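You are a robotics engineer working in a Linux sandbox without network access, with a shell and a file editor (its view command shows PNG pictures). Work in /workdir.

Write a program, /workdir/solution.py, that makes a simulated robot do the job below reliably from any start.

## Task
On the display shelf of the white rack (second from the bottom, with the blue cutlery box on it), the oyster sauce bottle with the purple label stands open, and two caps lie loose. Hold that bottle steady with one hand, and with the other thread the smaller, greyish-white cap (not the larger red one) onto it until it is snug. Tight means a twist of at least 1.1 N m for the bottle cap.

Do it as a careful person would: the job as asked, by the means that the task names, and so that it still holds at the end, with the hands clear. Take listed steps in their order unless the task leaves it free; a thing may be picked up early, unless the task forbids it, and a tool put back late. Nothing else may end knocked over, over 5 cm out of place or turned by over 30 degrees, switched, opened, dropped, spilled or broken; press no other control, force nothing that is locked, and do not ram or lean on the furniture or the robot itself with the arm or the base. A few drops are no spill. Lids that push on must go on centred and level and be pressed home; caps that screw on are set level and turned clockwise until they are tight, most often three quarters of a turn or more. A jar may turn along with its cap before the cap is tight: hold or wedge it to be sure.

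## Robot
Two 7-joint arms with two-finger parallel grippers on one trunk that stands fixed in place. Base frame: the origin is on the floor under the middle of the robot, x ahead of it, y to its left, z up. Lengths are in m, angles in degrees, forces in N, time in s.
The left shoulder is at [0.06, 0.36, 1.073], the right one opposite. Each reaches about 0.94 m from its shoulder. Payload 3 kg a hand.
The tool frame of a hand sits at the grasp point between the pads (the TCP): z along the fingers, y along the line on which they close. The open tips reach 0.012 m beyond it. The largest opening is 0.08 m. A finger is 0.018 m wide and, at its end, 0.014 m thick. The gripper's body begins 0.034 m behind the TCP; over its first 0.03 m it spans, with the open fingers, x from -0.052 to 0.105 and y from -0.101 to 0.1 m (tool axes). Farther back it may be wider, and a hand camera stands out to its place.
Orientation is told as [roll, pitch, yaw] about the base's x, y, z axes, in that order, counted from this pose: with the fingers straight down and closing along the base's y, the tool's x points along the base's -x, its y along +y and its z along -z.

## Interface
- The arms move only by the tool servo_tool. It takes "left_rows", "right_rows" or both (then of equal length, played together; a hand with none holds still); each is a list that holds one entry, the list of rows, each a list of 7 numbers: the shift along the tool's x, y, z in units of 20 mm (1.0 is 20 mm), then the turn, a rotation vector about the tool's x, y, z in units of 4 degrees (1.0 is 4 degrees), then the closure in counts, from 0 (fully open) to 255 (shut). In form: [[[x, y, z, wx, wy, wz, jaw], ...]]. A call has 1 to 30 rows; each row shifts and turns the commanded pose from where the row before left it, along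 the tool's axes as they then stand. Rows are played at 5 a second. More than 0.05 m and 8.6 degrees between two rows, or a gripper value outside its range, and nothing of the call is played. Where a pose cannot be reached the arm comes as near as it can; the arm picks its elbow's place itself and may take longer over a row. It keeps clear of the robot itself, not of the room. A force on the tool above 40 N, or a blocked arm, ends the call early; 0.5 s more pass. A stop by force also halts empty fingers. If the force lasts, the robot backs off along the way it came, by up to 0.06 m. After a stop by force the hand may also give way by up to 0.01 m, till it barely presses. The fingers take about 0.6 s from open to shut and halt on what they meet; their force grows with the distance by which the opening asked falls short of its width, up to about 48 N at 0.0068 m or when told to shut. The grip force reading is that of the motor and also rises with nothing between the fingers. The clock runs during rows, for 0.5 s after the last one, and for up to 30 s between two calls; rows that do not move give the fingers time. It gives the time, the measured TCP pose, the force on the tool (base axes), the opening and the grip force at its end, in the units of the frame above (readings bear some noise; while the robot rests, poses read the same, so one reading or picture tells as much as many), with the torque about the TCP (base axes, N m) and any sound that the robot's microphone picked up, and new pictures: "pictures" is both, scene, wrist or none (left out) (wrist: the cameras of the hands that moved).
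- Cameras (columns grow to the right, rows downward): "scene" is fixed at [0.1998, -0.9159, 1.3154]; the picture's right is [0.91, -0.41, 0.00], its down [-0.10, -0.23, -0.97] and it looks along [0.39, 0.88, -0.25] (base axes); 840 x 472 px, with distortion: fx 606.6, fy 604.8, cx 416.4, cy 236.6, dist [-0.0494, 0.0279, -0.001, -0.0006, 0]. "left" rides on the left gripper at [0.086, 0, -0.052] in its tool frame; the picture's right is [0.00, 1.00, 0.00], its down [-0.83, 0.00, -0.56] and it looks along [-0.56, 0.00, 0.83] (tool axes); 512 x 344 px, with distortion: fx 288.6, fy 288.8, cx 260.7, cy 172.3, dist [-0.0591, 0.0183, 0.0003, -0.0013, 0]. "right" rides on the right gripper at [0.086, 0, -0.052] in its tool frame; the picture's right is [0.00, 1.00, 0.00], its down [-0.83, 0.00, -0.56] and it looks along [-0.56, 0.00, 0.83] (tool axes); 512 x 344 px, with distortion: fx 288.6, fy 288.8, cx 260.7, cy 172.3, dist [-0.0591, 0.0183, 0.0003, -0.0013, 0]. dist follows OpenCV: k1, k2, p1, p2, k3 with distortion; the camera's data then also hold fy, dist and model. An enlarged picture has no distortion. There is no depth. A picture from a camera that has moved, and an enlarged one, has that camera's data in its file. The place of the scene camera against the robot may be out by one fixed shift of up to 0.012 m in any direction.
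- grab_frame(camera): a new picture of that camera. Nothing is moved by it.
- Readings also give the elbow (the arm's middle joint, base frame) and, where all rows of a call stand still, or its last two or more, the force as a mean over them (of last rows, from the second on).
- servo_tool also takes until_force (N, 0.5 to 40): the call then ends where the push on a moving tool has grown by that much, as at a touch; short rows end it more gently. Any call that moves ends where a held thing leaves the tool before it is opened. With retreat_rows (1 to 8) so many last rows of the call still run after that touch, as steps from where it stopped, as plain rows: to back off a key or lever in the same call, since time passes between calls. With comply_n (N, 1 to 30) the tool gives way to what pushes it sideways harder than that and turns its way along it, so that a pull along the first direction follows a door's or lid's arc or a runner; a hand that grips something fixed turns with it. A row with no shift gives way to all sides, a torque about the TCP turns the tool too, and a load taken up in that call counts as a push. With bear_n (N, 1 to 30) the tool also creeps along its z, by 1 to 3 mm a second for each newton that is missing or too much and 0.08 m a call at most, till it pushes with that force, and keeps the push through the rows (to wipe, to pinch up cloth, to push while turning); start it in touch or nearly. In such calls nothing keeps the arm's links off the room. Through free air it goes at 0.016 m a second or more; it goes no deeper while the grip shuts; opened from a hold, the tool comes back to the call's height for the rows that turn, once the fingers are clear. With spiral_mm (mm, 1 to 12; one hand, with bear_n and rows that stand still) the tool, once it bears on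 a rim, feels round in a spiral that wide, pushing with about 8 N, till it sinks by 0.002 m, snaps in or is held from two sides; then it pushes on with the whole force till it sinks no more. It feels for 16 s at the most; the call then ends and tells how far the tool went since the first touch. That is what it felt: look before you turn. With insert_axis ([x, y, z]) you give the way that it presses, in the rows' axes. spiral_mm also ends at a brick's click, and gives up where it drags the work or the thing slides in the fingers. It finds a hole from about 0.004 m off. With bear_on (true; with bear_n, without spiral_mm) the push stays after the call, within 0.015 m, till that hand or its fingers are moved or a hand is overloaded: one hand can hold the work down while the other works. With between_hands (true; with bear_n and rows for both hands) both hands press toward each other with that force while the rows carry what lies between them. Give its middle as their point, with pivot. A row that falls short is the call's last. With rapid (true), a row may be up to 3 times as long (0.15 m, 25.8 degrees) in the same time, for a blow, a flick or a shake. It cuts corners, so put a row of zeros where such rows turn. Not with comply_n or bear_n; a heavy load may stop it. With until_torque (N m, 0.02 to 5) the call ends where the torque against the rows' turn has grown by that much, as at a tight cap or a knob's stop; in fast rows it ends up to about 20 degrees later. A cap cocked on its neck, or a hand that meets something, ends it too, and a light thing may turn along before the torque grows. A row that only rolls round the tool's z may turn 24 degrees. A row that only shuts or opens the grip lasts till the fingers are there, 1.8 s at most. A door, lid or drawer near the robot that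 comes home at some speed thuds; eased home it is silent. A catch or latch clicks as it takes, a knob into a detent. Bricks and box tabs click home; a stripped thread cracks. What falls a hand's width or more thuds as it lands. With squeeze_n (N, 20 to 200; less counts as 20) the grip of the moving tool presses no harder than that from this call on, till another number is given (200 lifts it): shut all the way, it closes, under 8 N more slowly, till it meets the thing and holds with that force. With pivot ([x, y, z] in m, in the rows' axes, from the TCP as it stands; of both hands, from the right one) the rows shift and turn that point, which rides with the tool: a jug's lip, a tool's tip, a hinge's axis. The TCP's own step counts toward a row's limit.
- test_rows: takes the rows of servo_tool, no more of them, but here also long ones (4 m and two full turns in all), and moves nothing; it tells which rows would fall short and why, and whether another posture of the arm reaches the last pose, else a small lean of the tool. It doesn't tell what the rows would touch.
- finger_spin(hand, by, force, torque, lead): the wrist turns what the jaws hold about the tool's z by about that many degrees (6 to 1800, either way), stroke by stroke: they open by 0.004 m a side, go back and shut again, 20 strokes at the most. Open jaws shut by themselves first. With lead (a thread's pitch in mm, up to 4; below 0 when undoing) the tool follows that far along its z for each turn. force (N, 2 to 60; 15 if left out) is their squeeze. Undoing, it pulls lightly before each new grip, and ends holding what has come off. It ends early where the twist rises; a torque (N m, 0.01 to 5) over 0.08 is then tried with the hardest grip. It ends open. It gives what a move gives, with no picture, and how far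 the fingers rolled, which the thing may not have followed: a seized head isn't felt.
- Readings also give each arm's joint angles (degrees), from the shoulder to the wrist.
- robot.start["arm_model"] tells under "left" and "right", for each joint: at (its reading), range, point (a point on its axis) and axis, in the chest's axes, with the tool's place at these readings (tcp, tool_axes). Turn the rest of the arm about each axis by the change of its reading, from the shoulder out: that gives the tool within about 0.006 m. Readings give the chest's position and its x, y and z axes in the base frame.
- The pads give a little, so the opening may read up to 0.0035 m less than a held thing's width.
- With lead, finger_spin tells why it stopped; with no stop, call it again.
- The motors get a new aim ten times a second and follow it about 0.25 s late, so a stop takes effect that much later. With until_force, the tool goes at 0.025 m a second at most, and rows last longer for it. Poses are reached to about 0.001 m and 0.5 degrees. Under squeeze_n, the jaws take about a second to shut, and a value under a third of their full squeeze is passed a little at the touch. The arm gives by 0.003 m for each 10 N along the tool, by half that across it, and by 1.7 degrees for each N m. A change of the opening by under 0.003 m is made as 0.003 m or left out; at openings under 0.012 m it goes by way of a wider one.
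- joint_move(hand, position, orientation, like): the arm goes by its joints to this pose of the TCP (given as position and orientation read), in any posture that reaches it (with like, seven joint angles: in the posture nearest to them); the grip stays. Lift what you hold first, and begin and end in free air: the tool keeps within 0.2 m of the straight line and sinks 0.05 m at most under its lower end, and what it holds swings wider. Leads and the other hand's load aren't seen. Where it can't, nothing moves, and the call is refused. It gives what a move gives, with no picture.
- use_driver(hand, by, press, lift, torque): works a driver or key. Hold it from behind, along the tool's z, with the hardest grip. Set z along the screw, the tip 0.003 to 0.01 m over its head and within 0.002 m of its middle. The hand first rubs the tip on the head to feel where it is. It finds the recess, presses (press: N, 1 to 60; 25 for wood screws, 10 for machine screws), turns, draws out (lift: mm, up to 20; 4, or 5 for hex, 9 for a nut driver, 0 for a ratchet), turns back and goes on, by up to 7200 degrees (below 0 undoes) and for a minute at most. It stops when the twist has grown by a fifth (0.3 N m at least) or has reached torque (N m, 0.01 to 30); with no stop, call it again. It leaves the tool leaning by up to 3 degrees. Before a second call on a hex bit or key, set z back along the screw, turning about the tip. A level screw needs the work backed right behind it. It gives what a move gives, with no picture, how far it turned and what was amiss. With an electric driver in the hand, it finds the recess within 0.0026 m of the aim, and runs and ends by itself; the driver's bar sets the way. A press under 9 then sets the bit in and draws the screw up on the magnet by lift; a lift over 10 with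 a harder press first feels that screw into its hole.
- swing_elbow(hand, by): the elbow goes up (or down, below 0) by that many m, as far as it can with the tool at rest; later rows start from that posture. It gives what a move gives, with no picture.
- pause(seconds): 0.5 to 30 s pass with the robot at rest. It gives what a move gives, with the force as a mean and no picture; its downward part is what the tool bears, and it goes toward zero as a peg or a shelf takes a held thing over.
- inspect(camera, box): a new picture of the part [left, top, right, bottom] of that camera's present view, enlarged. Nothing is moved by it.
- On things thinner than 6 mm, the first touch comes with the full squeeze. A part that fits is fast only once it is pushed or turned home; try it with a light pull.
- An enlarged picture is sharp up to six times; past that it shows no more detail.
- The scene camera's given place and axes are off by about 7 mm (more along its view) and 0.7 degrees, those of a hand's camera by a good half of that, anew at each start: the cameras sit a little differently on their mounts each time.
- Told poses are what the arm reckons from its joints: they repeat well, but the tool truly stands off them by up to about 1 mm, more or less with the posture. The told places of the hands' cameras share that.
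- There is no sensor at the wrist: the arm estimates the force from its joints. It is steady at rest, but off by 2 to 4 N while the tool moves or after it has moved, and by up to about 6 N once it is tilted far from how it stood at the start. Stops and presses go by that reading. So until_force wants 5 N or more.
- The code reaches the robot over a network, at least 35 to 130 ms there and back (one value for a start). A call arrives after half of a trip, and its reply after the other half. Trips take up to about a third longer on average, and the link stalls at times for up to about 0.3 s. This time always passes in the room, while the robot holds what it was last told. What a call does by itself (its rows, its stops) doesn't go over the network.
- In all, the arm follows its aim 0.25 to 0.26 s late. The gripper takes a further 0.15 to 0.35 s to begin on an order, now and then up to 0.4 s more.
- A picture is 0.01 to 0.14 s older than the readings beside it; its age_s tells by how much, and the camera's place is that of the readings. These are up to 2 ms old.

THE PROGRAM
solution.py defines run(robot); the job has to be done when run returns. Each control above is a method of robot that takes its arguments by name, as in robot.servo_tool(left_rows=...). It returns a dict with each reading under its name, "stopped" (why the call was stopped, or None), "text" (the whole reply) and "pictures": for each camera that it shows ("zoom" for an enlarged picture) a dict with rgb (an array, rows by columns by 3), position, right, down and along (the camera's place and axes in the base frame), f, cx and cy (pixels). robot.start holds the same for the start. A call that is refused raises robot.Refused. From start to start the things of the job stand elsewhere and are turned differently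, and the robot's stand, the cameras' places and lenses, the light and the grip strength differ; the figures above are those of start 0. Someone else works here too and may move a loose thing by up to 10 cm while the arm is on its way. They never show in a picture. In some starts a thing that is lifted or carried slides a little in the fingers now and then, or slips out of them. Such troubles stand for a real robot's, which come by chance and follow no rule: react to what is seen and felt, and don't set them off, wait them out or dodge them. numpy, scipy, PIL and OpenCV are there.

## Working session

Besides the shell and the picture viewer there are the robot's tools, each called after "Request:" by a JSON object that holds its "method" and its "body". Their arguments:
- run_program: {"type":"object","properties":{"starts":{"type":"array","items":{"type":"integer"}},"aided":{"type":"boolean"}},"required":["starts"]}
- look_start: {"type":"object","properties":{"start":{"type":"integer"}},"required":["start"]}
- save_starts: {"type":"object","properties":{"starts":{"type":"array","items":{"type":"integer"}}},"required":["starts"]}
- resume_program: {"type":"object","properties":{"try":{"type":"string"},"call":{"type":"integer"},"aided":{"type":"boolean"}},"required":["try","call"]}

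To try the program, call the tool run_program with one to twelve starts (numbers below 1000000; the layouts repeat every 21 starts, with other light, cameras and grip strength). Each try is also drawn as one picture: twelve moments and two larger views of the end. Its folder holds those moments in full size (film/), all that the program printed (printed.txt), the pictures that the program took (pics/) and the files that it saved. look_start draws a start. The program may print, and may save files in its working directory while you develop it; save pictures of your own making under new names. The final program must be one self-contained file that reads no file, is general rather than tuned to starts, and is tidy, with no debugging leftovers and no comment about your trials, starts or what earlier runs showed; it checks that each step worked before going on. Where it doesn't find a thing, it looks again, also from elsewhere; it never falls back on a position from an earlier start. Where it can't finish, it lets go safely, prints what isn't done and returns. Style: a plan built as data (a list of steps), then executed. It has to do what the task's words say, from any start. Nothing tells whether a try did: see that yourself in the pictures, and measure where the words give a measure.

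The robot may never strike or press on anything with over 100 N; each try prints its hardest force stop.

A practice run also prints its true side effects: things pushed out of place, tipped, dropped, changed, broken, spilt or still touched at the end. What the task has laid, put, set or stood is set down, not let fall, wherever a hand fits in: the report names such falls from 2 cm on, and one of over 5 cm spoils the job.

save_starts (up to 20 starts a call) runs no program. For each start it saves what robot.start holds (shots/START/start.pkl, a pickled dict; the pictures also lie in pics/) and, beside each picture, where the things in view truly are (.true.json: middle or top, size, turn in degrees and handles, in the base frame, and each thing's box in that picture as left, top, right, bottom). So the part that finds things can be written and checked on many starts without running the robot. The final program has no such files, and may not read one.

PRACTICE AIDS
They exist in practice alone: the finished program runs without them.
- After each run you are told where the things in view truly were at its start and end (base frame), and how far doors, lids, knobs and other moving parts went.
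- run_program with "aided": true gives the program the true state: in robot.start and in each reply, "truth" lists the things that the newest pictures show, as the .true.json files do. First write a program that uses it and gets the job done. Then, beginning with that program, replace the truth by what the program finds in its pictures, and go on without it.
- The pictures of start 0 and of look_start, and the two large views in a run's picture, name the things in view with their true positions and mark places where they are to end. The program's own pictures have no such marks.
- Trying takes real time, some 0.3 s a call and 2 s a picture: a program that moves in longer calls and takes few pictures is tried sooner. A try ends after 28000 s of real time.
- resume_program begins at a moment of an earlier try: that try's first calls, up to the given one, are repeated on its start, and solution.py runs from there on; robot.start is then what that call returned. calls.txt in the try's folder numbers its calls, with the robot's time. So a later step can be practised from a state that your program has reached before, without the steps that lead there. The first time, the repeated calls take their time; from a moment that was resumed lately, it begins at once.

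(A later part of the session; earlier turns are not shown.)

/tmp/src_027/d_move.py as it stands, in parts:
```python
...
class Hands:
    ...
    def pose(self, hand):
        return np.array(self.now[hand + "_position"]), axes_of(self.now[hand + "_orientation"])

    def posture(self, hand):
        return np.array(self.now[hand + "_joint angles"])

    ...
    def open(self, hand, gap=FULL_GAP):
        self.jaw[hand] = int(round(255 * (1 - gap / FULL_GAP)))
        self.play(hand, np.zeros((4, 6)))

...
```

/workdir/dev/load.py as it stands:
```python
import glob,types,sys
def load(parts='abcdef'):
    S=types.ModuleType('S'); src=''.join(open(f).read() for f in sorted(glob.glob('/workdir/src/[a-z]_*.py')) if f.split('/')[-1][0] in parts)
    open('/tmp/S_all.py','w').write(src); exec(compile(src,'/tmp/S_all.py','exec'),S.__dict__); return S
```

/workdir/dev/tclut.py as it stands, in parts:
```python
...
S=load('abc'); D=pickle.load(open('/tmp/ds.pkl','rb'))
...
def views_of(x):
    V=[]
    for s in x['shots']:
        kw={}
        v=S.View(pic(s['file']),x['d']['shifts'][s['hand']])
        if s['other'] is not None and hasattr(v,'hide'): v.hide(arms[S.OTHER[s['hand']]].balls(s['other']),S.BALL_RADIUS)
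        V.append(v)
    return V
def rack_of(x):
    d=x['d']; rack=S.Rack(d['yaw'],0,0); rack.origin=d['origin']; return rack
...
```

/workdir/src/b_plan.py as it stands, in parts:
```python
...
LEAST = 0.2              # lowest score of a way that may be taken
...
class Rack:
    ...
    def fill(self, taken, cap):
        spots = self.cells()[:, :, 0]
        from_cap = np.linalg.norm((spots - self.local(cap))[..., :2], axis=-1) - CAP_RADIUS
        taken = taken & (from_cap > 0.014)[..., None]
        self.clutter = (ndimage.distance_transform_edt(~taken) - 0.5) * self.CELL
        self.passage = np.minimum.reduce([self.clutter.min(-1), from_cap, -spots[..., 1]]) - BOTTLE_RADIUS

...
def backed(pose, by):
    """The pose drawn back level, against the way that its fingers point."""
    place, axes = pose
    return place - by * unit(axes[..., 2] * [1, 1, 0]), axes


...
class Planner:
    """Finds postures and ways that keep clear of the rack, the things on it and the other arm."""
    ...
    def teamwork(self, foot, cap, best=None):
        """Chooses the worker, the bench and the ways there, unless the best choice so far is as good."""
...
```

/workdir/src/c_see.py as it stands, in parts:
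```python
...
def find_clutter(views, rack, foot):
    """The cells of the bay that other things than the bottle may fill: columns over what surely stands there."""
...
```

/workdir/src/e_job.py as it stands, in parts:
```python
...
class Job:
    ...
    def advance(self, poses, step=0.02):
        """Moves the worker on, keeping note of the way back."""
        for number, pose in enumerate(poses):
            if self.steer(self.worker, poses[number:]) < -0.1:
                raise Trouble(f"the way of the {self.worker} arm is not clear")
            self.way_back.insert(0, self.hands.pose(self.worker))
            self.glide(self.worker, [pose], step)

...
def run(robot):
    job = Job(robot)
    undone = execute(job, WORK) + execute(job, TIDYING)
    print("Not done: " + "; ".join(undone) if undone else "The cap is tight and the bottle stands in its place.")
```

```bash
cd /workdir; sed -n 1,290p src/e_job.py
```

```text
# ---------------------------------------------------------------- the steps of the job
HIGH, LOW = (1.2, 72), (0.93, 45)      # height and dip of a hand that looks into the bay
STATIONS = [(hand, side * across, level) for hand, side in (("left", 1), ("right", -1))
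            for across, level in ((0.08, HIGH), (0.25, HIGH), (0.42, HIGH), (0.44, LOW), (0.12, LOW), (0.33, LOW))]
GAPS = {"neck": (0.027, 0.036), "body": (0.046, 0.057), "cap": (0.033, 0.042)}
WRIST_SWEEP = (-185.0, 95.0)           # the part of the last joint's range that is used for turning
# Heights of the TCP over the mouth: at which the cap is moved about, and at least when it lands on the rim.
CLEAR_OF_RIM, ON_RIM = 0.025, 0.011
ENTERED = 0.006                        # a cap that sinks this far past the rim is over the neck
# Offsets at which the cap is tried on the mouth. The fingers centre it along y, so they reach farther along x.
HOPS = sorted(([x + 0.00065 * (y != 0), y] for x, y in zip(*grid(0.0013 * np.arange(-4, 5), [0, 0.0011, -0.0011]))),
              key=lambda hop: np.hypot(hop[0], 1.5 * hop[1]))
HOP_ROUNDS = [[HOPS[0], [0.0045, 0], [-0.0045, 0]]] + [HOPS[:1] + HOPS[k:k + 4] for k in range(1, len(HOPS), 4)]
TIGHT, WELL_TIGHT, AMPLY_TIGHT = 1.1, 1.2, 1.4   # N m
CAPPED_GRIP = 0.004                    # the capped bottle is taken this much higher than the open one


def angle_between(a, b):
    return np.degrees(np.arctan2(np.linalg.norm(np.cross(a, b)), a @ b))


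def swing_onto(a, b):
    """The shortest rotation that turns the direction a into b."""
    return from_rotvec(np.cross(a, b) / np.sinc(angle_between(a, b) / 180))


class Job:
    """What is known about the room and the work so far, and the steps that do the work."""

    def __init__(self, robot):
        self.hands = Hands(robot)
        self.arms = {hand: Arm(hand, robot.start) for hand in OTHER}
        pictures = robot.start["pictures"]
        self.shifts = {hand: mount_shift(pictures[hand], self.hands.pose(hand)) for hand in OTHER}
        self.views = [View(pictures[hand], self.shifts[hand]) for hand in OTHER]
        self.scene = View(pictures["scene"], fingers=False)
        self.rack = self.planner = self.team = self.worker = self.holder = None
        self.foot = self.cap = None            # where the bottle and the cap were found on the shelf
        self.bottle_is = self.cap_is = "on the shelf"
        self.in_holder = None                  # the bottle's mouth and axis in the holder's tool frame
        self.cap_way = None
        self.way_back = []                     # poses by which the worker came to where it is
        self.surveys = 0

    # ------------------------------------------------------------ moving and looking
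    def look(self, hand):
        return View(self.hands.call("grab_frame", camera=hand)["pictures"][hand], self.shifts[hand])

    def holds(self, hand, part):
        return GAPS[part][0] < self.hands.gap(hand) < GAPS[part][1]

    def mouth(self):
        """The held bottle's mouth and axis."""
        place, axes = self.hands.pose(self.holder)
        return place + axes @ self.in_holder[0], axes @ self.in_holder[1]

    def note_mouth(self, mouth, up):
        place, axes = self.hands.pose(self.holder)
        self.in_holder = (mouth - place) @ axes, up @ axes

    def body(self, hand):
        return self.planner.body(hand, self.hands.posture(hand))

    def obstacles(self, hand):
        """The other arm, and the bottle if that arm holds it."""
        if self.bottle_is == "in the holder":
            return joined(self.body(OTHER[hand]), bottle_balls(self.mouth()[0] - BOTTLE_HEIGHT * UP))
        return self.body(OTHER[hand])

    def path(self, hand, q, avoid=None):
        return self.planner.route(hand, self.hands.posture(hand), q, avoid or self.obstacles(hand))

    def travel(self, hand, goals):
        """Goes by the joints to the first of these postures that has a route; gives its number.

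        Wherever the arm strays from the route, that is planned anew.
        """
        for number, goal in enumerate(goals):
            for _ in range(5):
                path = self.path(hand, goal)
                if path is None:
                    break
                if self.hands.jump(self.arms[hand], path):
                    return number
        raise Trouble(f"the {hand} arm has no clear way")

    def steer(self, hand, poses):
        """Swings the elbow to where the arm goes best along these poses; gives that way's score."""
        poses = [self.hands.pose(hand)] + poses
        rise, score = self.planner.elbow_swing(hand, self.hands.posture(hand), poses, self.body(OTHER[hand]))
        if rise:
            self.hands.call("swing_elbow", hand=hand, by=float(rise))
        return score

    def glide(self, hand, poses, step=0.02, slack=0.006):
        """Moves the tool through poses in straight legs and makes sure that it got to the last."""
        for legs in (poses, poses[-1:]):
            stopped = self.hands.move(hand, legs, step)
            if stopped:
                raise Trouble(stopped)
            if np.linalg.norm(self.hands.pose(hand)[0] - poses[-1][0]) < slack:
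                return
        raise Trouble(f"the {hand} hand fell short of its aim")

    def advance(self, poses, step=0.02):
        """Moves the worker on, keeping note of the way back."""
        for number, pose in enumerate(poses):
            if self.steer(self.worker, poses[number:]) < -0.1:
                raise Trouble(f"the way of the {self.worker} arm is not clear")
            self.way_back.insert(0, self.hands.pose(self.worker))
            self.glide(self.worker, [pose], step)

    def withdraw(self):
        """Takes the worker back the way it came."""
        while self.way_back:
            self.steer(self.worker, self.way_back)
            self.glide(self.worker, self.way_back[:1], slack=0.015)
            del self.way_back[0]

    def stand_off(self, hand):
        """Draws an open hand straight back from the bottle."""
        self.glide(hand, [backed(self.hands.pose(hand), STAND_OFF)], slack=0.03)

    def take_stock(self):
        """After a setback, notes what is no longer between the fingers; tells whether the work can go on."""
        if self.worker and self.hands.gap(self.worker) < GAPS["neck"][0]:
            self.hands.open(self.worker)
            if self.cap_is == "in the worker":
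                self.cap_is = "on the shelf"
            if self.bottle_is == "in the worker":
                q, pose = self.hands.posture(self.worker), self.hands.pose(self.worker)
                self.bottle_is = "on the shelf" if self.rack.local(pose[0])[0] > 0 else "lost"
                self.way_back = self.planner.retreat(self.worker, q, pose, self.team.carry.poses[3:]).poses
        if self.bottle_is == "in the holder" and not self.holds(self.holder, "body"):
            self.bottle_is = "lost"
        return self.bottle_is != "lost"

    def tour(self, hands):
        """Pictures of the bay from stations before it; each new tour stands a little elsewhere."""
        aside = (0, 0.07, -0.07)[self.surveys % 3]
        self.surveys += 1
        views = []
        for hand, across, (height, dip) in sorted(STATIONS, key=lambda station: station[0] != self.worker):
            hand = hand if hand in hands else OTHER[hand]
            spot = self.rack.axes @ [self.rack.origin @ self.rack.axes[:, 0] - 0.1, across + aside, height]
            path = self.planner.station(hand, self.hands.posture(hand), spot, dip, self.obstacles(hand))
            if path:
                self.hands.jump(self.arms[hand], path)
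                if np.linalg.norm(self.hands.pose(hand)[0] - self.arms[hand].tool(path[-1])[0]) < 0.02:
                    views.append(self.look(hand))
                    views[-1].hide(*self.obstacles(hand))
        if len(views) < 2:
            raise Trouble("there is no room to look at the shelf")
        return views

    def wrist_room(self, way):
        """How far the worker's wrist can still roll: clockwise for way 1, back for way -1."""
        mirror = self.arms[self.worker].mirror
        return mirror * (WRIST_SWEEP[int(way * mirror > 0)] - self.hands.posture(self.worker)[6])

    def roll_into_line(self):
        """How far the worker has to roll clockwise to close along the holder's fingers."""
        return (bearing(self.hands.pose(self.worker)[1][:, 1]) - bearing(self.hands.pose(self.holder)[1][:, 2])) % 180

    # ------------------------------------------------------------ finding
    def find_rack(self):
        yaw = find_yaw(self.views)
        front = find_front(self.views + [self.scene], yaw)
        if front is None:
            for hand in OTHER:
                place, axes = self.hands.pose(hand)
                self.glide(hand, [(place - 0.04 * X, axes @ turn(2, -25 * self.arms[hand].mirror))])
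                self.views.append(self.look(hand))
            raise Trouble("the rack's front was not seen")
        self.rack = Rack(yaw, front, 5.0)
        self.planner = Planner(self.arms, self.rack)

    def back_off(self):
        """Draws each hand straight away from the rack till it has room to move freely."""
        for hand in OTHER:
            q, (place, axes) = self.hands.posture(hand), self.hands.pose(hand)
            way = [(place - by * self.rack.axes[:, 0], axes) for by in np.arange(0, 0.13, 0.02)]
            trail, _ = self.arms[hand].follow(q, way)
            best = np.minimum(self.planner.score(hand, trail[1:], self.obstacles(hand)), 1.3).argmax()
            if best:
                self.glide(hand, [way[best]])

    def survey(self):
        self.stand_back()
        views = self.tour(OTHER)
        yaw = find_yaw(views)
        front = find_front(views, yaw)
        left = None if front is None else find_left_post(views + [self.scene], yaw, front)
        if left is None:
            raise Trouble("the rack's posts were not seen")
        rack = Rack(yaw, front, left)
        self.foot, self.cap = find_bottle(views, rack), find_cap(views, rack)
        if self.foot is None or self.cap is None:
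            raise Trouble(f"the {'bottle' if self.foot is None else 'grey cap'} was not seen on the shelf")
        rack.fill(find_clutter(views, rack, self.foot), self.cap)
        self.rack, self.planner = rack, Planner(self.arms, rack)

    # ------------------------------------------------------------ the bottle
    def take_places(self):
        team = None
        for _ in range(6):
            team = self.planner.teamwork(self.foot, self.cap, team)
            if team and team.score > 0.55:
                break
        if team is None:
            raise Trouble("no way was found to bring the bottle out")
        self.team, self.worker, self.holder = team, team.worker, team.holder
        goals = {self.holder: team.hold.trail[-1], self.worker: team.carry.entry.trail[-1]}
        holder_first = (self.path(self.holder, goals[self.holder])
                        and self.path(self.worker, goals[self.worker], self.planner.body(self.holder, goals[self.holder])))
        for hand in goals if holder_first else reversed(goals):
            self.travel(hand, [goals[hand]])

    def reach_bottle(self):
        """Goes up to the bottle's neck in short stages, looking each time whether it still stands there."""
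        poses, foot = self.team.carry.poses, None
        way_in = self.team.carry.entry.poses[::-1] + [backed(poses[0], 0.05)]
        self.steer(self.worker, way_in + poses)
        for stage in sweep(way_in, 0.06, 20):
            self.advance([stage])
            distance = np.linalg.norm(stage[0] - poses[0][0])
            seen = find_bottle([self.look(self.worker)], self.rack) if distance < 0.3 else None
            if seen is not None and np.linalg.norm(seen - self.foot) > 0.018 + 0.06 * distance:
                raise Trouble("the bottle is no longer where it was")
            if seen is not None and distance < 0.15:
                foot = seen
        if foot is None:
            raise Trouble("the bottle was not seen from near by")
        poses[:-1] = [(place + foot - self.foot, axes) for place, axes in poses[:-1]]
        self.foot = foot
        self.advance([backed(poses[0], 0.04), poses[0]], 0.01)

    def bring_bottle(self):
        poses = self.team.carry.poses
        self.hands.shut(self.worker)
        if not self.holds(self.worker, "neck"):
            self.hands.release(self.worker)
            raise Trouble("the fingers did not find the bottle's neck")
        self.bottle_is, self.way_back = "in the worker", []
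        self.glide(self.worker, poses[1:2], 0.005)
        self.advance(poses[2:])
        if not self.holds(self.worker, "neck"):
            raise Trouble("the bottle slipped from the fingers")

    def hand_over(self):
        grip, wait = self.team.hold.poses
        self.steer(self.holder, [grip])
        stopped = self.hands.move(self.holder, [grip], 0.01)
        if not stopped:
            self.hands.shut(self.holder)
        if not self.holds(self.holder, "body"):
            self.hands.release(self.holder)
            self.glide(self.holder, [wait], slack=0.03)
            raise Trouble(stopped or "the holding hand did not get the bottle")
        self.note_mouth(self.team.bench + BOTTLE_HEIGHT * UP, UP)
        self.hands.release(self.worker)
        self.bottle_is, self.way_back = "in the holder", [backed(self.hands.pose(self.worker), STAND_OFF)]

    def hover(self, height):
        """Brings the upright worker over the held bottle."""
        mouth = self.team.bench + BOTTLE_HEIGHT * UP
        place, axes = self.hands.pose(self.worker)
        if axes[2, 2] > -0.98 or np.linalg.norm(place - mouth) > 0.13:
            self.withdraw()
            screws = self.planner.screwing(self.worker, self.team.bench, self.body(self.holder))
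            self.travel(self.worker, [screw.q for screw in screws])
        place, axes = self.hands.pose(self.worker)
        axes = swing_onto(axes[:, 2], -UP) @ axes
        self.glide(self.worker, [(place * [1, 1, 0] + (mouth + height) * UP, axes), (mouth + height * UP, axes)], 0.01)
        self.way_back = []

    def true_up(self):
        """Measures the held bottle from four sides and has the holder stand it upright at the bench."""
        if self.bottle_is != "in the holder":
            return
        aim, height = self.team.bench + BOTTLE_HEIGHT * UP, HOVER
        for _ in range(4):
            self.hover(height)
            views = []
            for share in (None, 1 / 3, 1 / 2, 1):
                self.hands.roll(self.worker, self.wrist_room(1) if share is None else share * self.wrist_room(-1), rests=2)
                views.append(self.look(self.worker))
            place, axes = self.hands.pose(self.holder)
```

```bash
cd /workdir; sed -n 290,540p src/e_job.py; cat dev/trace.py; cat dev/mk.sh
```

```text
            place, axes = self.hands.pose(self.holder)
            seen = find_held_bottle(views, place + PAD_AHEAD * axes[:, 2], self.mouth()[0], self.cap_is == "on the bottle")
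            if seen is None:
                height += 0.015
                continue
            self.note_mouth(*seen)
            mouth, up = seen
            if angle_between(up, UP) < 3 and np.linalg.norm(mouth - aim) < 0.005:
                return
            swing = swing_onto(up, UP)
            self.glide(self.holder, [(aim - swing @ (mouth - place), swing @ axes)], 0.005)
        raise Trouble("the bottle was not seen upright in the holding hand")

    # ------------------------------------------------------------ the cap
    def lay_cap(self):
        """Lays the cap back where it was taken, if the worker holds it."""
        self.withdraw()
        if self.cap_is == "in the worker":
            self.travel(self.worker, [self.cap_way.trail[-1]])
            self.advance(self.cap_way.poses[-2:0:-1])
            self.set_cap_down(self.cap_way.poses[0])

    def set_cap_down(self, grip):
        self.advance([raised(grip, 0.015)], 0.01)
        self.hands.move(self.worker, [raised(grip, -0.001)], 0.002, until_force=6)
        self.hands.release(self.worker)
        self.cap_is, self.cap = "on the shelf", grip[0] * [1, 1, 0] + SHELF_Z * UP
        self.withdraw()

    def seek_cap(self):
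        """Looks for the cap anew, unless its place is known."""
        self.lay_cap()
        if self.cap is None:
            self.cap = find_cap(self.tour([self.worker]), self.rack)
        if self.cap is None:
            raise Trouble("the grey cap was not seen on the shelf")

    def reach_cap(self):
        """Goes over the cap and looks at it; gives the pose in which to grip it."""
        cap, self.cap = self.cap, None
        ways = self.planner.any_cap_ways(self.worker, cap, self.obstacles(self.worker))
        self.cap_way = way = ways[self.travel(self.worker, [way.trail[-1] for way in ways])]
        self.steer(self.worker, way.poses[-2::-1])
        self.advance(way.poses[-2:0:-1])
        seen = find_cap([self.look(self.worker)], self.rack, cap)
        if seen is None or np.linalg.norm(seen - cap) > 0.02:
            self.cap = seen
            raise Trouble("the cap is no longer where it was")
        return cap_pose(seen, way.poses[0][1])

    def pinch_cap(self):
        self.hands.shut(self.worker, 20)
        if not self.holds(self.worker, "cap"):
            self.hands.release(self.worker)
            raise Trouble("the fingers did not get the cap")

    def take_cap(self, may_shift=True):
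        """Takes the cap after two grips at right angles, which bring it onto the tool's axis.

        Where there is no room for that, the cap is first shifted to a place nearer the shelf's edge.
        """
        grip = self.reach_cap()
        quarter, nearer = self.cap_way.quarter, None
        if may_shift and not quarter:
            nearer = self.planner.cap_move(self.worker, self.hands.posture(self.worker), grip, self.obstacles(self.worker))
        if nearer is None and grip[1][2, 2] > -0.999:
            raise Trouble("the cap cannot be taken level")
        self.advance([raised(grip, 0.03), grip], 0.01)
        if quarter:
            self.hands.roll(self.worker, quarter)
            self.pinch_cap()
            self.hands.release(self.worker, 0.06)
            self.hands.roll(self.worker, -quarter)
        self.pinch_cap()
        self.cap_way.poses[0], self.cap_is = grip, "in the worker"
        if nearer is None:
            self.withdraw()
            return
        there = cap_pose(nearer, grip[1])
        self.glide(self.worker, [raised(grip, 0.02)], 0.01)
        self.way_back = [raised(there, 0.035)] + self.cap_way.poses[2:]
        self.glide(self.worker, [raised(there, 0.02)], 0.01)
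        self.set_cap_down(there)
        self.take_cap(may_shift=False)

    def over_mouth(self, height, offset=(0, 0)):
        """The worker's pose on the bottle's axis, this high over the mouth."""
        mouth, up = self.mouth()
        axes = self.hands.pose(self.worker)[1]
        axes = swing_onto(axes[:, 2], -up) @ axes
        return mouth + height * up + axes[:, :2] @ offset, axes

    def touch_down(self, offset):
        """Lowers the cap till it bears on something; gives the TCP's height over the mouth."""
        self.glide(self.worker, [self.over_mouth(CLEAR_OF_RIM, offset)], 0.01)
        self.hands.move(self.worker, [self.over_mouth(-0.004, offset)], 0.002, until_force=6)
        if not self.holds(self.worker, "cap"):
            raise Trouble("the cap slipped from the fingers")
        mouth, up = self.mouth()
        return (self.hands.pose(self.worker)[0] - mouth) @ up

    def set_cap(self):
        """Tries the cap round the middle of the mouth till it sinks well below where it lands on the rim.

        A miss may tilt the bottle in the holder's fingers, so it is measured anew after every few.
        """
        landings = [ON_RIM] * 2
        for offsets in HOP_ROUNDS:
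            if not self.holds(self.worker, "cap"):
                raise Trouble("the cap slipped from the fingers")
            self.true_up()
            self.hands.roll(self.worker, self.roll_into_line())
            self.way_back = [self.over_mouth(HOVER)]
            for offset in offsets:
                landings.append(self.touch_down(offset))
                if landings[-1] < sorted(landings)[-2] - ENTERED:
                    self.cap_is, self.way_back = "on the bottle", []
                    return
                self.glide(self.worker, [self.over_mouth(CLEAR_OF_RIM, offset)], 0.005)
        raise Trouble("the cap does not go over the neck")

    def twist(self):
        """The twist between the hands about the bottle's axis, as the arms read it."""
        return (self.hands.torque(self.worker) - self.hands.torque(self.holder)) @ self.mouth()[1] / 2

    def regrip(self, roll, squeeze):
        """Takes the cap on the bottle anew; gives the twist that is read while the fingers are open."""
        self.hands.release(self.worker, 0.05)
        self.hands.roll(self.worker, roll)
        self.glide(self.worker, [self.over_mouth(0)], 0.005)
        self.hands.roll(self.worker, 2, rests=2)
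        idle = self.twist()
        self.hands.shut(self.worker, squeeze)
        if not self.holds(self.worker, "cap"):
            raise Trouble("the fingers did not get the cap on the bottle")
        return idle

    def run_down(self):
        """Turns the cap clockwise under a light push till it meets its seat."""
        for _ in range(6):
            if self.hands.roll(self.worker, self.wrist_room(1), 10, bear_n=5, until_torque=0.35):
                return
            self.regrip(self.wrist_room(-1), 20)
        raise Trouble("the cap turns without end")

    def tighten(self):
        """Turns the cap in short strokes of the hardest grip, closing along the holder's fingers."""
        peaks = np.zeros(1)
        while len(peaks) < 15 and (peaks > WELL_TIGHT).sum() < 2 and (peaks > 0.6).sum() < 5:
            rolls = self.roll_into_line() - 27 + np.arange(-360, 361, 180)
            fitting = rolls[(rolls > self.wrist_room(-1) - 5) & (rolls < self.wrist_room(1) - 50)]
            idle = self.regrip(min(fitting, key=abs), 200)
            twists = []
            while len(twists) < 13 and self.holds(self.worker, "cap"):
                self.hands.roll(self.worker, 4, rests=2)
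                twists.append(self.twist() - idle)
                if twists[-1] > AMPLY_TIGHT:
                    return
            peaks = np.append(peaks, max(twists))
        if peaks.max() < TIGHT:
            raise Trouble(f"the twist reached only {peaks.max():.2f} N m")

    # ------------------------------------------------------------ putting things back
    def free_worker(self):
        """Lets go of the cap: on the bottle, or else back on the shelf."""
        if self.cap_is == "on the bottle" and self.bottle_is == "in the holder":
            self.hands.release(self.worker)
        self.lay_cap()

    def take_back(self):
        if self.bottle_is != "in the holder":
            return
        capped = self.cap_is == "on the bottle"
        poses = [raised(pose, CAPPED_GRIP * capped) for pose in self.team.carry.poses]
        self.travel(self.worker, [self.team.carry.away[-1]])
        self.advance([backed(poses[-1], 0.05), poses[-1]], 0.01)
        self.hands.shut(self.worker)
        if not self.holds(self.worker, "cap" if capped else "neck"):
            self.hands.release(self.worker)
            raise Trouble("the working hand did not get the bottle back")
        self.hands.release(self.holder)
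        self.bottle_is, self.way_back = "in the worker", poses[-2:0:-1]
        self.stand_off(self.holder)

    def stand_back(self):
        """Stands the bottle where it was taken, if the worker holds it, and draws that hand out of the rack."""
        self.withdraw()
        if self.bottle_is == "in the worker":
            self.hands.move(self.worker, [raised(self.hands.pose(self.worker), -LIFT - 0.012)], 0.002, until_force=8)
            self.hands.release(self.worker)
            self.bottle_is, self.way_back = "on the shelf", self.team.carry.entry.poses[1:]
            self.stand_off(self.worker)
            self.views = [self.look(self.worker)]
            self.withdraw()

    def check_bottle(self):
        if self.team is None:
            return
        capped = self.cap_is == "on the bottle"
        seen = find_bottle(self.views, self.rack, capped)
        if seen is None:
            seen = find_bottle(self.tour(OTHER), self.rack, capped)
        if seen is None or np.linalg.norm(seen - self.foot) > 0.04:
            raise Trouble("the bottle was not seen standing there")


# Each step: what it does, how, and the step at which to go on if it fails.
WORK = [("find the rack", Job.find_rack, "find the rack"),
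        ("draw the hands back from the rack", Job.back_off, None),
        ("find the bottle and the cap", Job.survey, "find the bottle and the cap"),
        ("bring the arms into place", Job.take_places, "find the bottle and the cap"),
        ("reach for the bottle", Job.reach_bottle, "find the bottle and the cap"),
        ("bring the bottle out", Job.bring_bottle, "find the bottle and the cap"),
        ("hold the bottle steady", Job.hand_over, "find the bottle and the cap"),
        ("find the cap", Job.seek_cap, "find the cap"),
        ("pick up the cap", Job.take_cap, "find the cap"),
        ("set the cap on the bottle", Job.set_cap, "find the cap"),
        ("run the cap down its thread", Job.run_down, None),
        ("tighten the cap", Job.tighten, None)]
TIDYING = [("let go of the cap", Job.free_worker, "let go of the cap"),
           ("hold the bottle upright", Job.true_up, "take the bottle back"),
           ("take the bottle back", Job.take_back, "let go of the cap"),
           ("stand the bottle back", Job.stand_back, "stand the bottle back"),
           ("make sure that the bottle is in its place", Job.check_bottle, None)]
MOST_SETBACKS = 7


def execute(job, steps):
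    """Does the steps in their order; gives the names of those that are not done."""
    names = [name for name, _, _ in steps]
    index = setbacks = 0
    while index < len(steps):
        name, action, again = steps[index]
        try:
            action(job)
            index += 1
        except Trouble as trouble:
            print(f"Could not {name}: {trouble}")
            setbacks += 1
            if not job.take_stock() or again is None or setbacks > MOST_SETBACKS:
                break
            index = names.index(again)
    return names[index:]


def run(robot):
    job = Job(robot)
    undone = execute(job, WORK) + execute(job, TIDYING)
    print("Not done: " + "; ".join(undone) if undone else "The cap is tight and the bottle stands in its place.")


# ======== dev only
import pickle, time, sys, faulthandler
faulthandler.dump_traceback_later(1800,exit=True,file=open('watchdog.txt','w'))
np.set_printoptions(suppress=True,linewidth=200,precision=4)
_CALLS=open('calls.pkl','wb'); _LOG=open('log.txt','w'); _J=[None]; _last=[None]
def _log(*a): print(*a,file=_LOG,flush=True)
def _truth(H,name):
    t=[t for t in H.now.get('truth',[]) if t['name']==name and t['centre'][2]<1.15]
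    return t[0] if t else None
def _tr(H):
    b,c=_truth(H,'oyster sauce bottle'),_truth(H,'bottle cap')
    return 'b %s c %s'%(b and (b['centre'],b['yaw'],b['tilt']),c and (c['centre'],c['yaw'],c['tilt']))
_call=Hands.call; _n=[0]
def call(self,control,**a):
    before={h:(self.posture(h),self.pose(h)) for h in OTHER}
    r=_call(self,control,**a); _n[0]+=1; J=_J[0]
    pickle.dump((_n[0],control,a,before,{h:(self.posture(h),self.pose(h)) for h in OTHER},r['stopped']),_CALLS); _CALLS.flush()
    h=a.get('hand') or a.get('camera') or ('left' if 'left_rows' in a else 'right')
    opts={k:v for k,v in a.items() if k not in('left_rows','right_rows','hand','camera','position','orientation','like')}
    extra=''
    if h in OTHER:
        if J and J.planner: extra=' sc %.2f'%J.planner.score(h,self.posture(h),J.planner.body(OTHER[h],self.posture(OTHER[h])))
        if 'like' in a:
            dev=np.abs(self.posture(h)-a['like']).max(); extra+=' qdev %.0f'%dev
            if dev>10: extra+=' like %s got %s'%(np.round(a['like']),self.posture(h).round())
        _log('%3d t%.0f %s %s%s'%(_n[0],self.now['clock'],control[:5],h[0],opts or ''),self.pose(h)[0],'gap %.4f/%.4f g%.0f'%(self.gap(h),self.gap(OTHER[h]),self.now[h+'_grip_force']),'F',np.array(self.now[h+'_contact_force']),'Tz %.2f/%.2f'%(self.torque(h)[2],self.torque(OTHER[h])[2]),'q7 %.0f'%self.posture(h)[6]+extra,_tr(self),(r['stopped'] or '')[:70],*[l[:120] for l in r['text'].split('\n') if 'reach' in l or 'sound' in l or 'heard' in l])
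    return r
Hands.call=call
def _keep(name,x): pickle.dump(x,open(name+'.pkl','wb'))
def _wrap(name,action):
    def f(job):
        _J[0]=job; _log('==',name); t=time.process_time()
        try: action(job)
        except Trouble as e: _log('!! TROUBLE',e); raise
        finally:
            if action is Job.survey and job.foot is not None: _log('   rack',job.rack.yaw,job.rack.origin@job.rack.axes,'foot',job.foot,'cap',job.cap)
            if action is Job.take_places and job.team: T=job.team; _keep('team%d'%job.surveys,T); _log('   team',T.worker,'%.2f'%T.score,T.bench,'carry %.2f dip %d legs %d entry %.2f hold %.2f'%(T.carry.score,T.carry.dip,len(T.carry.poses),T.carry.entry.score,T.hold.score))
            if action is Job.reach_bottle: _log('   foot',job.foot)
            _log('   cpu %.1f'%(time.process_time()-t))
    return f
WORK=[(n,_wrap(n,a),g) for n,a,g in WORK]; TIDYING=[(n,_wrap(n,a),g) for n,a,g in TIDYING]
def _spy(name,show):
    fn=globals()[name]
    def f(*a,**k):
        r=fn(*a,**k); _log('   '+name,None if r is None else show(r)); return r
    globals()[name]=f
_spy('find_bottle',lambda r:r); _spy('find_cap',lambda r:r); _spy('find_held_bottle',lambda r:(r[0],np.degrees(r[1][:2]).round(1)))
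_fc=find_clutter
def find_clutter(views,rack,foot):
    r=_fc(views,rack,foot); J=_J[0]
    pickle.dump(dict(taken=np.packbits(r),yaw=rack.yaw,origin=rack.origin,foot=foot,cap=J.cap,shifts=J.shifts,truth=J.hands.now.get('truth'),q={h:J.hands.posture(h) for h in OTHER}),open('survey%d.pkl'%J.surveys,'wb')); return r
_tw=Job.twist
def twist(self):
    r=_tw(self); _log('   twist %.2f'%r); return r
Job.twist=twist
_st=Job.steer
def steer(self,hand,poses):
    r=_st(self,hand,poses)
    if r<0.5: _log('   steer %s %.2f (%d poses)'%(hand,r,len(poses)))
    return r
Job.steer=steer
_td=Job.touch_down
def touch_down(self,offset):
    r=_td(self,offset); _log('   landing %.1f at'%(r*1000),np.array(offset)*1000); return r
Job.touch_down=touch_down
#!/bin/bash
# usage: mk.sh [dev files...]
cd /workdir; cat src/[a-e]_*.py > solution.py; for f in "$@"; do cat dev/$f >> solution.py; done; python3 -c "import ast;ast.parse(open('/workdir/solution.py').read())"
```

```bash
cd /workdir; cat dev/t28.py; cat dev/tplan.py; cat dev/pp.sh; cat dev/tclut.py; cat dev/mkds.py; cat dev/ns3.py
```

```text
import sys,pickle,numpy as np,types
from ns3 import calls,S,arms
np.set_printoptions(suppress=True,linewidth=220,precision=2)
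run='../runs/029_start81/'; d=pickle.load(open(run+'survey1.pkl','rb')); T=pickle.load(open(run+'team1.pkl','rb'))
rack=S.Rack(d['yaw'],0,0); rack.origin=d['origin']; rack.fill(np.unpackbits(d['taken'])[:np.prod(rack.GRID_SHAPE)].reshape(rack.GRID_SHAPE)>0,d['cap']); P=S.Planner(arms,rack)
C={c[0]:c for c in calls(run)}; arm=arms['right']
print('plan entry start',T.carry.entry.trail[-1].round(),'grip',T.carry.entry.trail[0].round(),T.carry.trail[0].round(),'foot',d['foot'])
for n in (74,78,82,87,93,98,100): print(n,C[n][4]['right'][0].round())
q,pose=C[100][4]['right']; sh=np.array([.8715,-.0793,.8])-d['foot']; print(sh*1000)
poses=[pose]+[(p+sh,r) for p,r in T.carry.poses[2:-1]]+T.carry.poses[-1:]
tr,sc=P.run('right',q,poses); print(sc); s=P.score('right',tr)
for k in range(0,len(tr),3): print(k,tr[k].round(),'%.2f'%s[k],T.carry.trail[min(k,len(T.carry.trail)-1)].round())
import time,sys,pickle,numpy as np
from load import load; from known import *
S=load('ab'); args=sys.argv[1:]
if args and args[0]=='back': S.lifted_off=lambda p:S.backed(p,.1); args=args[1:]
for s in (map(int,args) if args else range(21)):
    st=pickle.load(open(f'../shots/{s}/start.pkl','rb'))
    arms={h:S.Arm(h,st) for h in S.OTHER}; rack,foot,cap=layout(S,s); P=S.Planner(arms,rack); out=[]; T=None
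    for k in range(3):
        t=time.time(); T=P.teamwork(foot,cap,T); out.append('%s %.0fs'%(T and '%.2f'%T.score,time.time()-t))
        if T and T.score>.5: break
    if T is None: print(s,'NONE',out,flush=True); continue
    w=T.worker; hb=P.body(T.holder,T.hold.trail[0]); av=S.joined(hb,S.bottle_balls(T.bench)); sc=P.screwing(w,T.bench,hb)[0]; c=P.any_cap_ways(w,cap,av)[0]
    t=time.time(); R=[P.route(w,a,b,av) for a,b in((T.carry.away[-1],c.trail[-1]),(c.trail[-1],sc.q),(sc.q,T.carry.away[-1]))]
    print(s,w[0],' '.join(out),T.bench.round(2),'carry %.2f dip %d legs %d hold %.2f screw %.2f cap %.2f q %d'%(T.carry.score,T.carry.dip,len(T.carry.poses),T.hold.score,sc.score,c.score,c.quarter),'routes',[r and len(r) for r in R],'%.0fs'%(time.time()-t),flush=True)
#!/bin/bash
# usage: pp.sh script "args A" "args B"
cd /workdir/dev; OMP_NUM_THREADS=1 python3 $1 $2 > /tmp/p1.txt 2>&1 & OMP_NUM_THREADS=1 python3 $1 $3 > /tmp/p2.txt 2>&1; wait; cat /tmp/p1.txt /tmp/p2.txt
import sys,pickle,numpy as np,cv2,time
from load import load; from known import *; from ov import pic; from draw import save
from scipy import ndimage
np.set_printoptions(suppress=True,linewidth=200,precision=0)
S=load('abc'); D=pickle.load(open('/tmp/ds.pkl','rb'))
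st=pickle.load(open('../shots/0/start.pkl','rb')); arms={h:S.Arm(h,st) for h in S.OTHER}
CYL={'sugar':(.153,-.691,.03,.097),'msg':(.161,-.764,.034,.144),'bamboo':(.164,-.83,.027,.108),'lid':(.073,-.565,.028,.021),'carton':(.256,-.98,.036,.233)}
a=np.linspace(0,2*np.pi,16,endpoint=False); ring=np.stack([np.cos(a),np.sin(a),0*a],-1)
OBJ={k:np.concatenate([[u,v,.8+z]+r*ring for z in (.005,h)]) for k,(u,v,r,h) in CYL.items()}
ax=np.array([np.cos(np.radians(60.)),np.sin(np.radians(60.)),0]); sd=np.array([-ax[1],ax[0],0]); c=np.array([.236,-.499,.831])
OBJ['lying']=np.concatenate([[c+t*ax+s*r*sd for t,r in((-.12,.032),(-.05,.032),(0.02,.032),(.12,.014)) for s in(1,-1)],[c+t*ax+r*S.UP for t,r in((-.12,.032),(0,.032),(.12,.014))]])
OBJ['box']=np.array([[.189+u,-.039-.046+0.07*u*-1,z] for z in(.805,.87) for u in np.linspace(-.13,.13,5)])
def views_of(x):
    V=[]
    for s in x['shots']:
        kw={}
        v=S.View(pic(s['file']),x['d']['shifts'][s['hand']])
        if s['other'] is not None and hasattr(v,'hide'): v.hide(arms[S.OTHER[s['hand']]].balls(s['other']),S.BALL_RADIUS)
        V.append(v)
    return V
def rack_of(x):
    d=x['d']; rack=S.Rack(d['yaw'],0,0); rack.origin=d['origin']; return rack
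def neck(rack,foot):
    c=rack.cells()[:,:,0]; d=np.linalg.norm((c-rack.local(foot))[...,:2],axis=-1); p=rack.passage+np.maximum(0,.02-rack.sample(rack.passage,foot[None])[0])*np.maximum(0,1-d/.08); i=np.unravel_index(d.argmin(),d.shape)
    for t in np.arange(.04,-.03,-.002):
        lab,_=ndimage.label(p>t,np.ones((3,3)))
        if lab[i] and lab[i] in lab[0]: return t
    return -.03
def rate(x,taken):
    rack=rack_of(x); l=LAY[str(x['s']%21)]; true=S.Rack(l['yaw'],l['front'],l['capv']+.285)
    rack.fill(taken,true.world([.123,-.285,.8])); out=[]
    for k,p in OBJ.items():
        w=true.world(p); n=len(p)//2 if k!='lying' else 8
        flat=ndimage.distance_transform_edt(~taken.any(-1))*.01-.005
        out+=[rack.sample(flat,w[:n]).max(),rack.from_clutter(w[n:]).max()]
    cols=true.local(rack.world(rack.cells()[:,:,0]))[taken.any(-1)][:,:2]
    allp=np.concatenate([p[:,:2] for p in OBJ.values()]+[[[.123,-.285]]]+[[[u,-.02] for u in np.arange(.05,.35,.03)]]+[[(c+t*ax)[:2] for t in np.linspace(-.12,.12,9)]])
    ph=(np.linalg.norm(cols[:,None]-allp,axis=-1).min(-1)>.045).sum()
    H=taken.sum(-1)*.01
    for k in ('sugar','msg'):
        out.append(rack.sample(H,true.world([*CYL[k][:2],.8])+.6*CYL[k][2]*ring).max()-CYL[k][3])
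    kr=known_rack(S,l); out+=[neck(rack,x['d']['foot']),neck(rack,x['d']['foot'])-neck(kr,np.array(l['bottle']+[.8]))]
    return np.array(out)*1000,ph
def main(fn,show=None,sel=slice(None)):
    R=[];P=[];ims=[]
    for x in D[sel]:
        t=fn(views_of(x),rack_of(x),x['d']['foot']); r,p=rate(x,t); R.append(r); P.append(p)
        im=cv2.resize(cv2.applyColorMap((t.sum(-1)[:9:-1,::-1]*9).astype('u1'),cv2.COLORMAP_TURBO),None,fx=3,fy=3,interpolation=0)[...,::-1].copy()
        cv2.putText(im,x['name'],(60,12),0,.4,(255,255,255)); ims.append(im)
    R=np.array(R); print(' '.join('%-10s'%k for k in list(OBJ)+['over','neck/loss']))
    for q in (50,90,100): print(' '.join('%3.0f/%-6.0f'%tuple(v) for v in np.percentile(R,q,0).reshape(-1,2)),'p%d'%q,'phantom',np.percentile(P,q))
    print('tight:',[(x['name'][4:],int(r[-2]),int(r[-1])) for x,r in zip(D[sel],R) if r[-2]<22])
    if show: save(ims[:show],4)
    return R,P
if __name__=='__main__': main(S.find_clutter,28,slice(None,None,int(sys.argv[1]) if sys.argv[1:] else 1))
import glob,pickle,os,re,numpy as np
from rp import *; from known import *
from ns3 import calls
S=load('abc'); D=[]
for run in sorted(glob.glob('/workdir/runs/0[12]*_start*')):
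    name=os.path.basename(run); s=int(name.split('start')[1])
    if not os.path.exists(run+'/log.txt') or not glob.glob(run+'/survey[0-9].pkl'): continue
    try: d,L=looks(S,name)
    except Exception as e: print(name,'skip',e); continue
    try: C={c[0]:c for c in calls(run+'/')}
    except Exception: C={}
    ns=sorted({x['n'] for x in L if x['step'].startswith('find the bottle')})
    for k,n in enumerate(ns):
        f=run+'/survey%d.pkl'%(k+1)
        if not os.path.exists(f): continue
        d=pickle.load(open(f,'rb')); X=[x for x in L if x['n']==n]
        if name=='029_start81' and k==1: X=X[1:]
        D.append(dict(name=name+'.%d'%k,s=s,d={k:v for k,v in d.items() if k!='truth'},shots=[dict(file=x['file'],hand=x['hand'],other=C[x['call']][4][S.OTHER[x['hand']]][0] if x['call'] in C else None) for x in X]))
print(len(D),[(x['name'],len(x['shots']),x['shots'][0]['other'] is not None) for x in D][::3])
pickle.dump(D,open('/tmp/ds.pkl','wb'))
import pickle,sys,glob,numpy as np
from load import load
np.set_printoptions(suppress=True,linewidth=220,precision=1)
S=load('ab'); st=pickle.load(open('../shots/0/start.pkl','rb'))
arms={h:S.Arm(h,st) for h in S.OTHER}
def calls(run):
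    f=open(run+'/calls.pkl','rb')
    while True:
        try: yield pickle.load(f)
        except EOFError: return
def null(arm,q):
    o,r=arm.links(q); sign=np.where(np.arange(7)%2,1,arm.mirror)[:,None]
    pins=np.stack([r[k,:,1 if k%2 else 2] for k in range(7)])*sign
    J=np.concatenate([np.cross(pins,o[6]-o[[0,0,0,3,4,4,6]]),pins],-1).T
    n=np.linalg.svd(J)[2][-1]
    e=lambda q: arm.links(q)[0][2,2]
    return n*np.sign(e(q+n*.1)-e(q-n*.1)),J
if __name__=='__main__':
  for run in sorted(glob.glob('../runs/'+sys.argv[1])):
    for n,c,a,b,af,stp in calls(run):
        if c!='servo_tool' or not int(sys.argv[2])<=n<=int(sys.argv[3]): continue
        h='left' if 'left_rows' in a else 'right'; arm=arms[h]
        q0,q1=b[h][0],af[h][0]; rows=np.array(a[h+'_rows'][0])
        tr,_=arm.follow(q0,S.sweep([arm.tool(q0),arm.tool(q1)],0.01,3))
        d=q1-tr[-1]; nv,_=null(arm,q1)
        print(n,h[0],len(rows),q1,'step %.0f'%np.abs(q1-q0).max(),'null dev %.1f'%(d@nv),'n',(nv*10).round().astype(int),'elbow z %.3f'%arm.links(q1)[0][2,2])
```

```bash
cd /workdir; python3 - <<'E'
p='src/e_job.py'; s=open(p).read()
old="""        poses[:-1] = [(place + foot - self.foot, axes) for place, axes in poses[:-1]]
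        self.foot = foot
        self.advance([backed(poses[0], 0.04), poses[0]], 0.01)
"""
new="""        self.shift_carry(foot)
        self.advance([backed(poses[0], 0.04), poses[0]], 0.01)

    def shift_carry(self, foot):
        \"\"\"Shifts the bottle's way to begin at this foot, for as many of its legs as the arm's reach allows.\"\"\"
        poses, q = self.team.carry.poses, self.hands.posture(self.worker)
        for count in range(len(poses) - 1, 1, -1):
            shifted = [(place + foot - self.foot, axes) for place, axes in poses[:count]] + poses[count:]
            if self.planner.run(self.worker, q, [self.hands.pose(self.worker)] + shifted)[1] > LEAST:
                break
        poses[:], self.foot = shifted, foot
"""
assert old in s; open(p,'w').write(s.replace(old,new))
E
cat > dev/t30.py <<'E'
import sys,time,pickle,numpy as np
from tclut import *
np.set_printoptions(suppress=True,linewidth=200,precision=2)
want=list(map(int,sys.argv[1:]))
for lay in want:
    X=[x for x in D if x['s']%21==lay and x['name'].endswith('.0')][-1:]
    for x in X:
        rack=rack_of(x); foot=x['d']['foot']; cap=x['d']['cap']
        rack.fill(S.find_clutter(views_of(x),rack,foot),cap); P=S.Planner(arms,rack); out=[]; T=None
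        for k in range(4):
            t=time.time(); T=P.teamwork(foot,cap,T); out.append('%s %.0fs'%(T and '%.2f'%T.score,time.time()-t))
            if T and T.score>.55: break
        print(lay,x['name'],out,T and (T.worker,T.bench,len(T.carry.poses)),flush=True)
E
cd dev; python3 - <<'E'
import pickle
D=pickle.load(open('/tmp/ds.pkl','rb')); print(sorted((x['s']%21,x['name']) for x in D))
E
timeout 560 ./pp.sh t30.py "18 14 9 2 8 0 1 3 4 5 7" "15 19 10 6 12 13 11 16 17 20"
```

```text
[(0, '020_start42.0'), (1, '020_start43.0'), (2, '020_start44.2'), (2, '029_start65.0'), (3, '020_start45.0'), (4, '020_start46.0'), (5, '019_start5.0'), (5, '020_start47.0'), (6, '025_start48.0'), (7, '025_start49.0'), (8, '025_start50.0'), (8, '025_start50.1'), (8, '027_start50.0'), (8, '027_start50.1'), (9, '025_start51.0'), (9, '027_start51.0'), (9, '029_start51.0'), (10, '025_start52.0'), (11, '025_start53.0'), (12, '025_start54.0'), (13, '025_start55.0'), (14, '027_start56.0'), (14, '029_start56.0'), (15, '027_start57.0'), (15, '027_start57.1'), (15, '029_start57.0'), (15, '029_start57.1'), (16, '027_start58.0'), (17, '027_start59.0'), (17, '029_start59.0'), (18, '027_start60.0'), (18, '029_start81.0'), (18, '029_start81.1'), (19, '027_start61.0'), (20, '027_start62.0')]
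18 029_start81.0 ['0.43 24s', '0.43 17s', '0.43 17s', '0.43 17s'] ('right', array([0.35, 0.3 , 0.84]), 10)
14 029_start56.0 ['None 7s', 'None 10s', '0.32 8s', '0.32 5s'] ('right', array([0.3 , 0.3 , 0.92]), 9)
9 029_start51.0 ['0.58 13s'] ('right', array([0.6 , 0.  , 0.92]), 7)
2 029_start65.0 ['0.64 11s'] ('right', array([ 0.5 , -0.1 ,  0.84]), 6)
8 027_start50.0 ['0.63 8s'] ('left', array([0.45, 0.  , 0.84]), 7)
0 020_start42.0 ['0.79 2s'] ('left', array([0.55, 0.  , 0.84]), 5)
1 020_start43.0 ['0.67 8s'] ('right', array([0.4 , 0.1 , 0.84]), 7)
3 020_start45.0 ['0.78 5s'] ('right', array([0.5 , 0.  , 0.84]), 6)
4 020_start46.0 ['0.78 7s'] ('left', array([ 0.45, -0.1 ,  0.84]), 5)
5 020_start47.0 ['0.65 5s'] ('right', array([0.45, 0.1 , 0.84]), 7)
7 025_start49.0 ['0.78 5s'] ('right', array([0.5 , 0.  , 0.84]), 5)
15 029_start57.0 ['0.41 22s', '0.41 23s', '0.41 23s', '0.41 18s'] ('left', array([ 0.3 , -0.3 ,  0.92]), 9)
19 027_start61.0 ['0.45 34s', '0.48 12s', '0.48 3s', '0.48 3s'] ('right', array([0.35, 0.  , 0.84]), 8)
10 025_start52.0 ['0.69 14s'] ('right', array([0.35, 0.1 , 0.84]), 7)
6 025_start48.0 ['0.73 12s'] ('right', array([0.3 , 0.3 , 0.84]), 5)
12 025_start54.0 ['0.62 23s'] ('right', array([0.35, 0.1 , 0.84]), 7)
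13 025_start55.0 ['0.76 5s'] ('right', array([ 0.6 , -0.1 ,  0.84]), 5)
11 025_start53.0 ['0.82 3s'] ('right', array([0.5 , 0.  , 0.84]), 6)
16 027_start58.0 ['0.74 8s'] ('right', array([0.4 , 0.1 , 0.84]), 7)
17 029_start59.0 ['0.76 6s'] ('right', array([0.4 , 0.1 , 0.84]), 5)
20 027_start62.0 ['0.83 3s'] ('right', array([0.5 , 0.  , 0.84]), 5)
```

```bash
cd /workdir; dev/mk.sh trace.py; wc -l solution.py; cat dev/lg.sh dev/moved.py
```

```text
1763 solution.py
#!/bin/bash
# usage: lg.sh run from-pattern nlines
sed 's/ *\([][]\) */\1/g; s/  */ /g; s/stopped in row/ST/; s/ hand): the/)/' /workdir/runs/$1/log.txt | awk -v p="$2" -v n=${3:-40} '$0~p{on=1} on&&k<n{print; k++}' | cut -c1-${4:-215}
import sys,glob,re,numpy as np
for f in sorted(glob.glob('/workdir/runs/'+sys.argv[1]+'/log.txt')):
    step=''; out=[]; last={}; rel={}
    for l in open(f):
        if l.startswith('=='): step=l[3:].strip(); continue
        m=re.match(r' *(\d+) t\d+ (\w+) (\w)(\{.*\})? \[(.*?)\] gap ([\d.]+)',l)
        if not m: continue
        p=np.array([float(x) for x in m[5].split()]); gap=float(m[6])
        for k,lo,hi in(('b',.029,.034),('c',.036,.039)):
            t=re.search(r' %s \(\[(.*?)\]'%k,l)
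            if not t: continue
            c=np.array(eval(t[1]))
            if k=='c' and abs(c[2]-.831)<.002 and '90)' in l[t.start():]: continue
            if c[2]<(.895 if k=='b' else .81) and np.linalg.norm((c-p)[:2])>.05 and step in('find the rack','draw the hands back from the rack','find the bottle and the cap','bring the arms into place','reach for the bottle','find the cap','pick up the cap','bring the bottle out','hold the bottle steady'):
                if k in last and np.linalg.norm(c-last[k])>.006 and (k=='c' or 'bottle out' not in step): out.append('MOVED %s %s %s %.0fmm'%(k,m[1],step,1000*np.linalg.norm(c-last[k])))
                last[k]=c
            held=(k=='b' and ('bottle out' in step or 'stand the' in step)) or (k=='c' and ('pick up' in step or 'upright' in step))
            if held and gap<.039 and np.linalg.norm(c-p)<.12:
                r=c[2]-p[2]
                if (k,step[:4]=='stan') in rel and abs(r-rel[k,step[:4]=='stan'])>.0022: out.append('slide %s %s %.0fmm'%(k,m[1],1000*(r-rel[k,step[:4]=='stan'])))
                rel[k,step[:4]=='stan']=r
    print(f.split('/')[-2],'; '.join(out))
```

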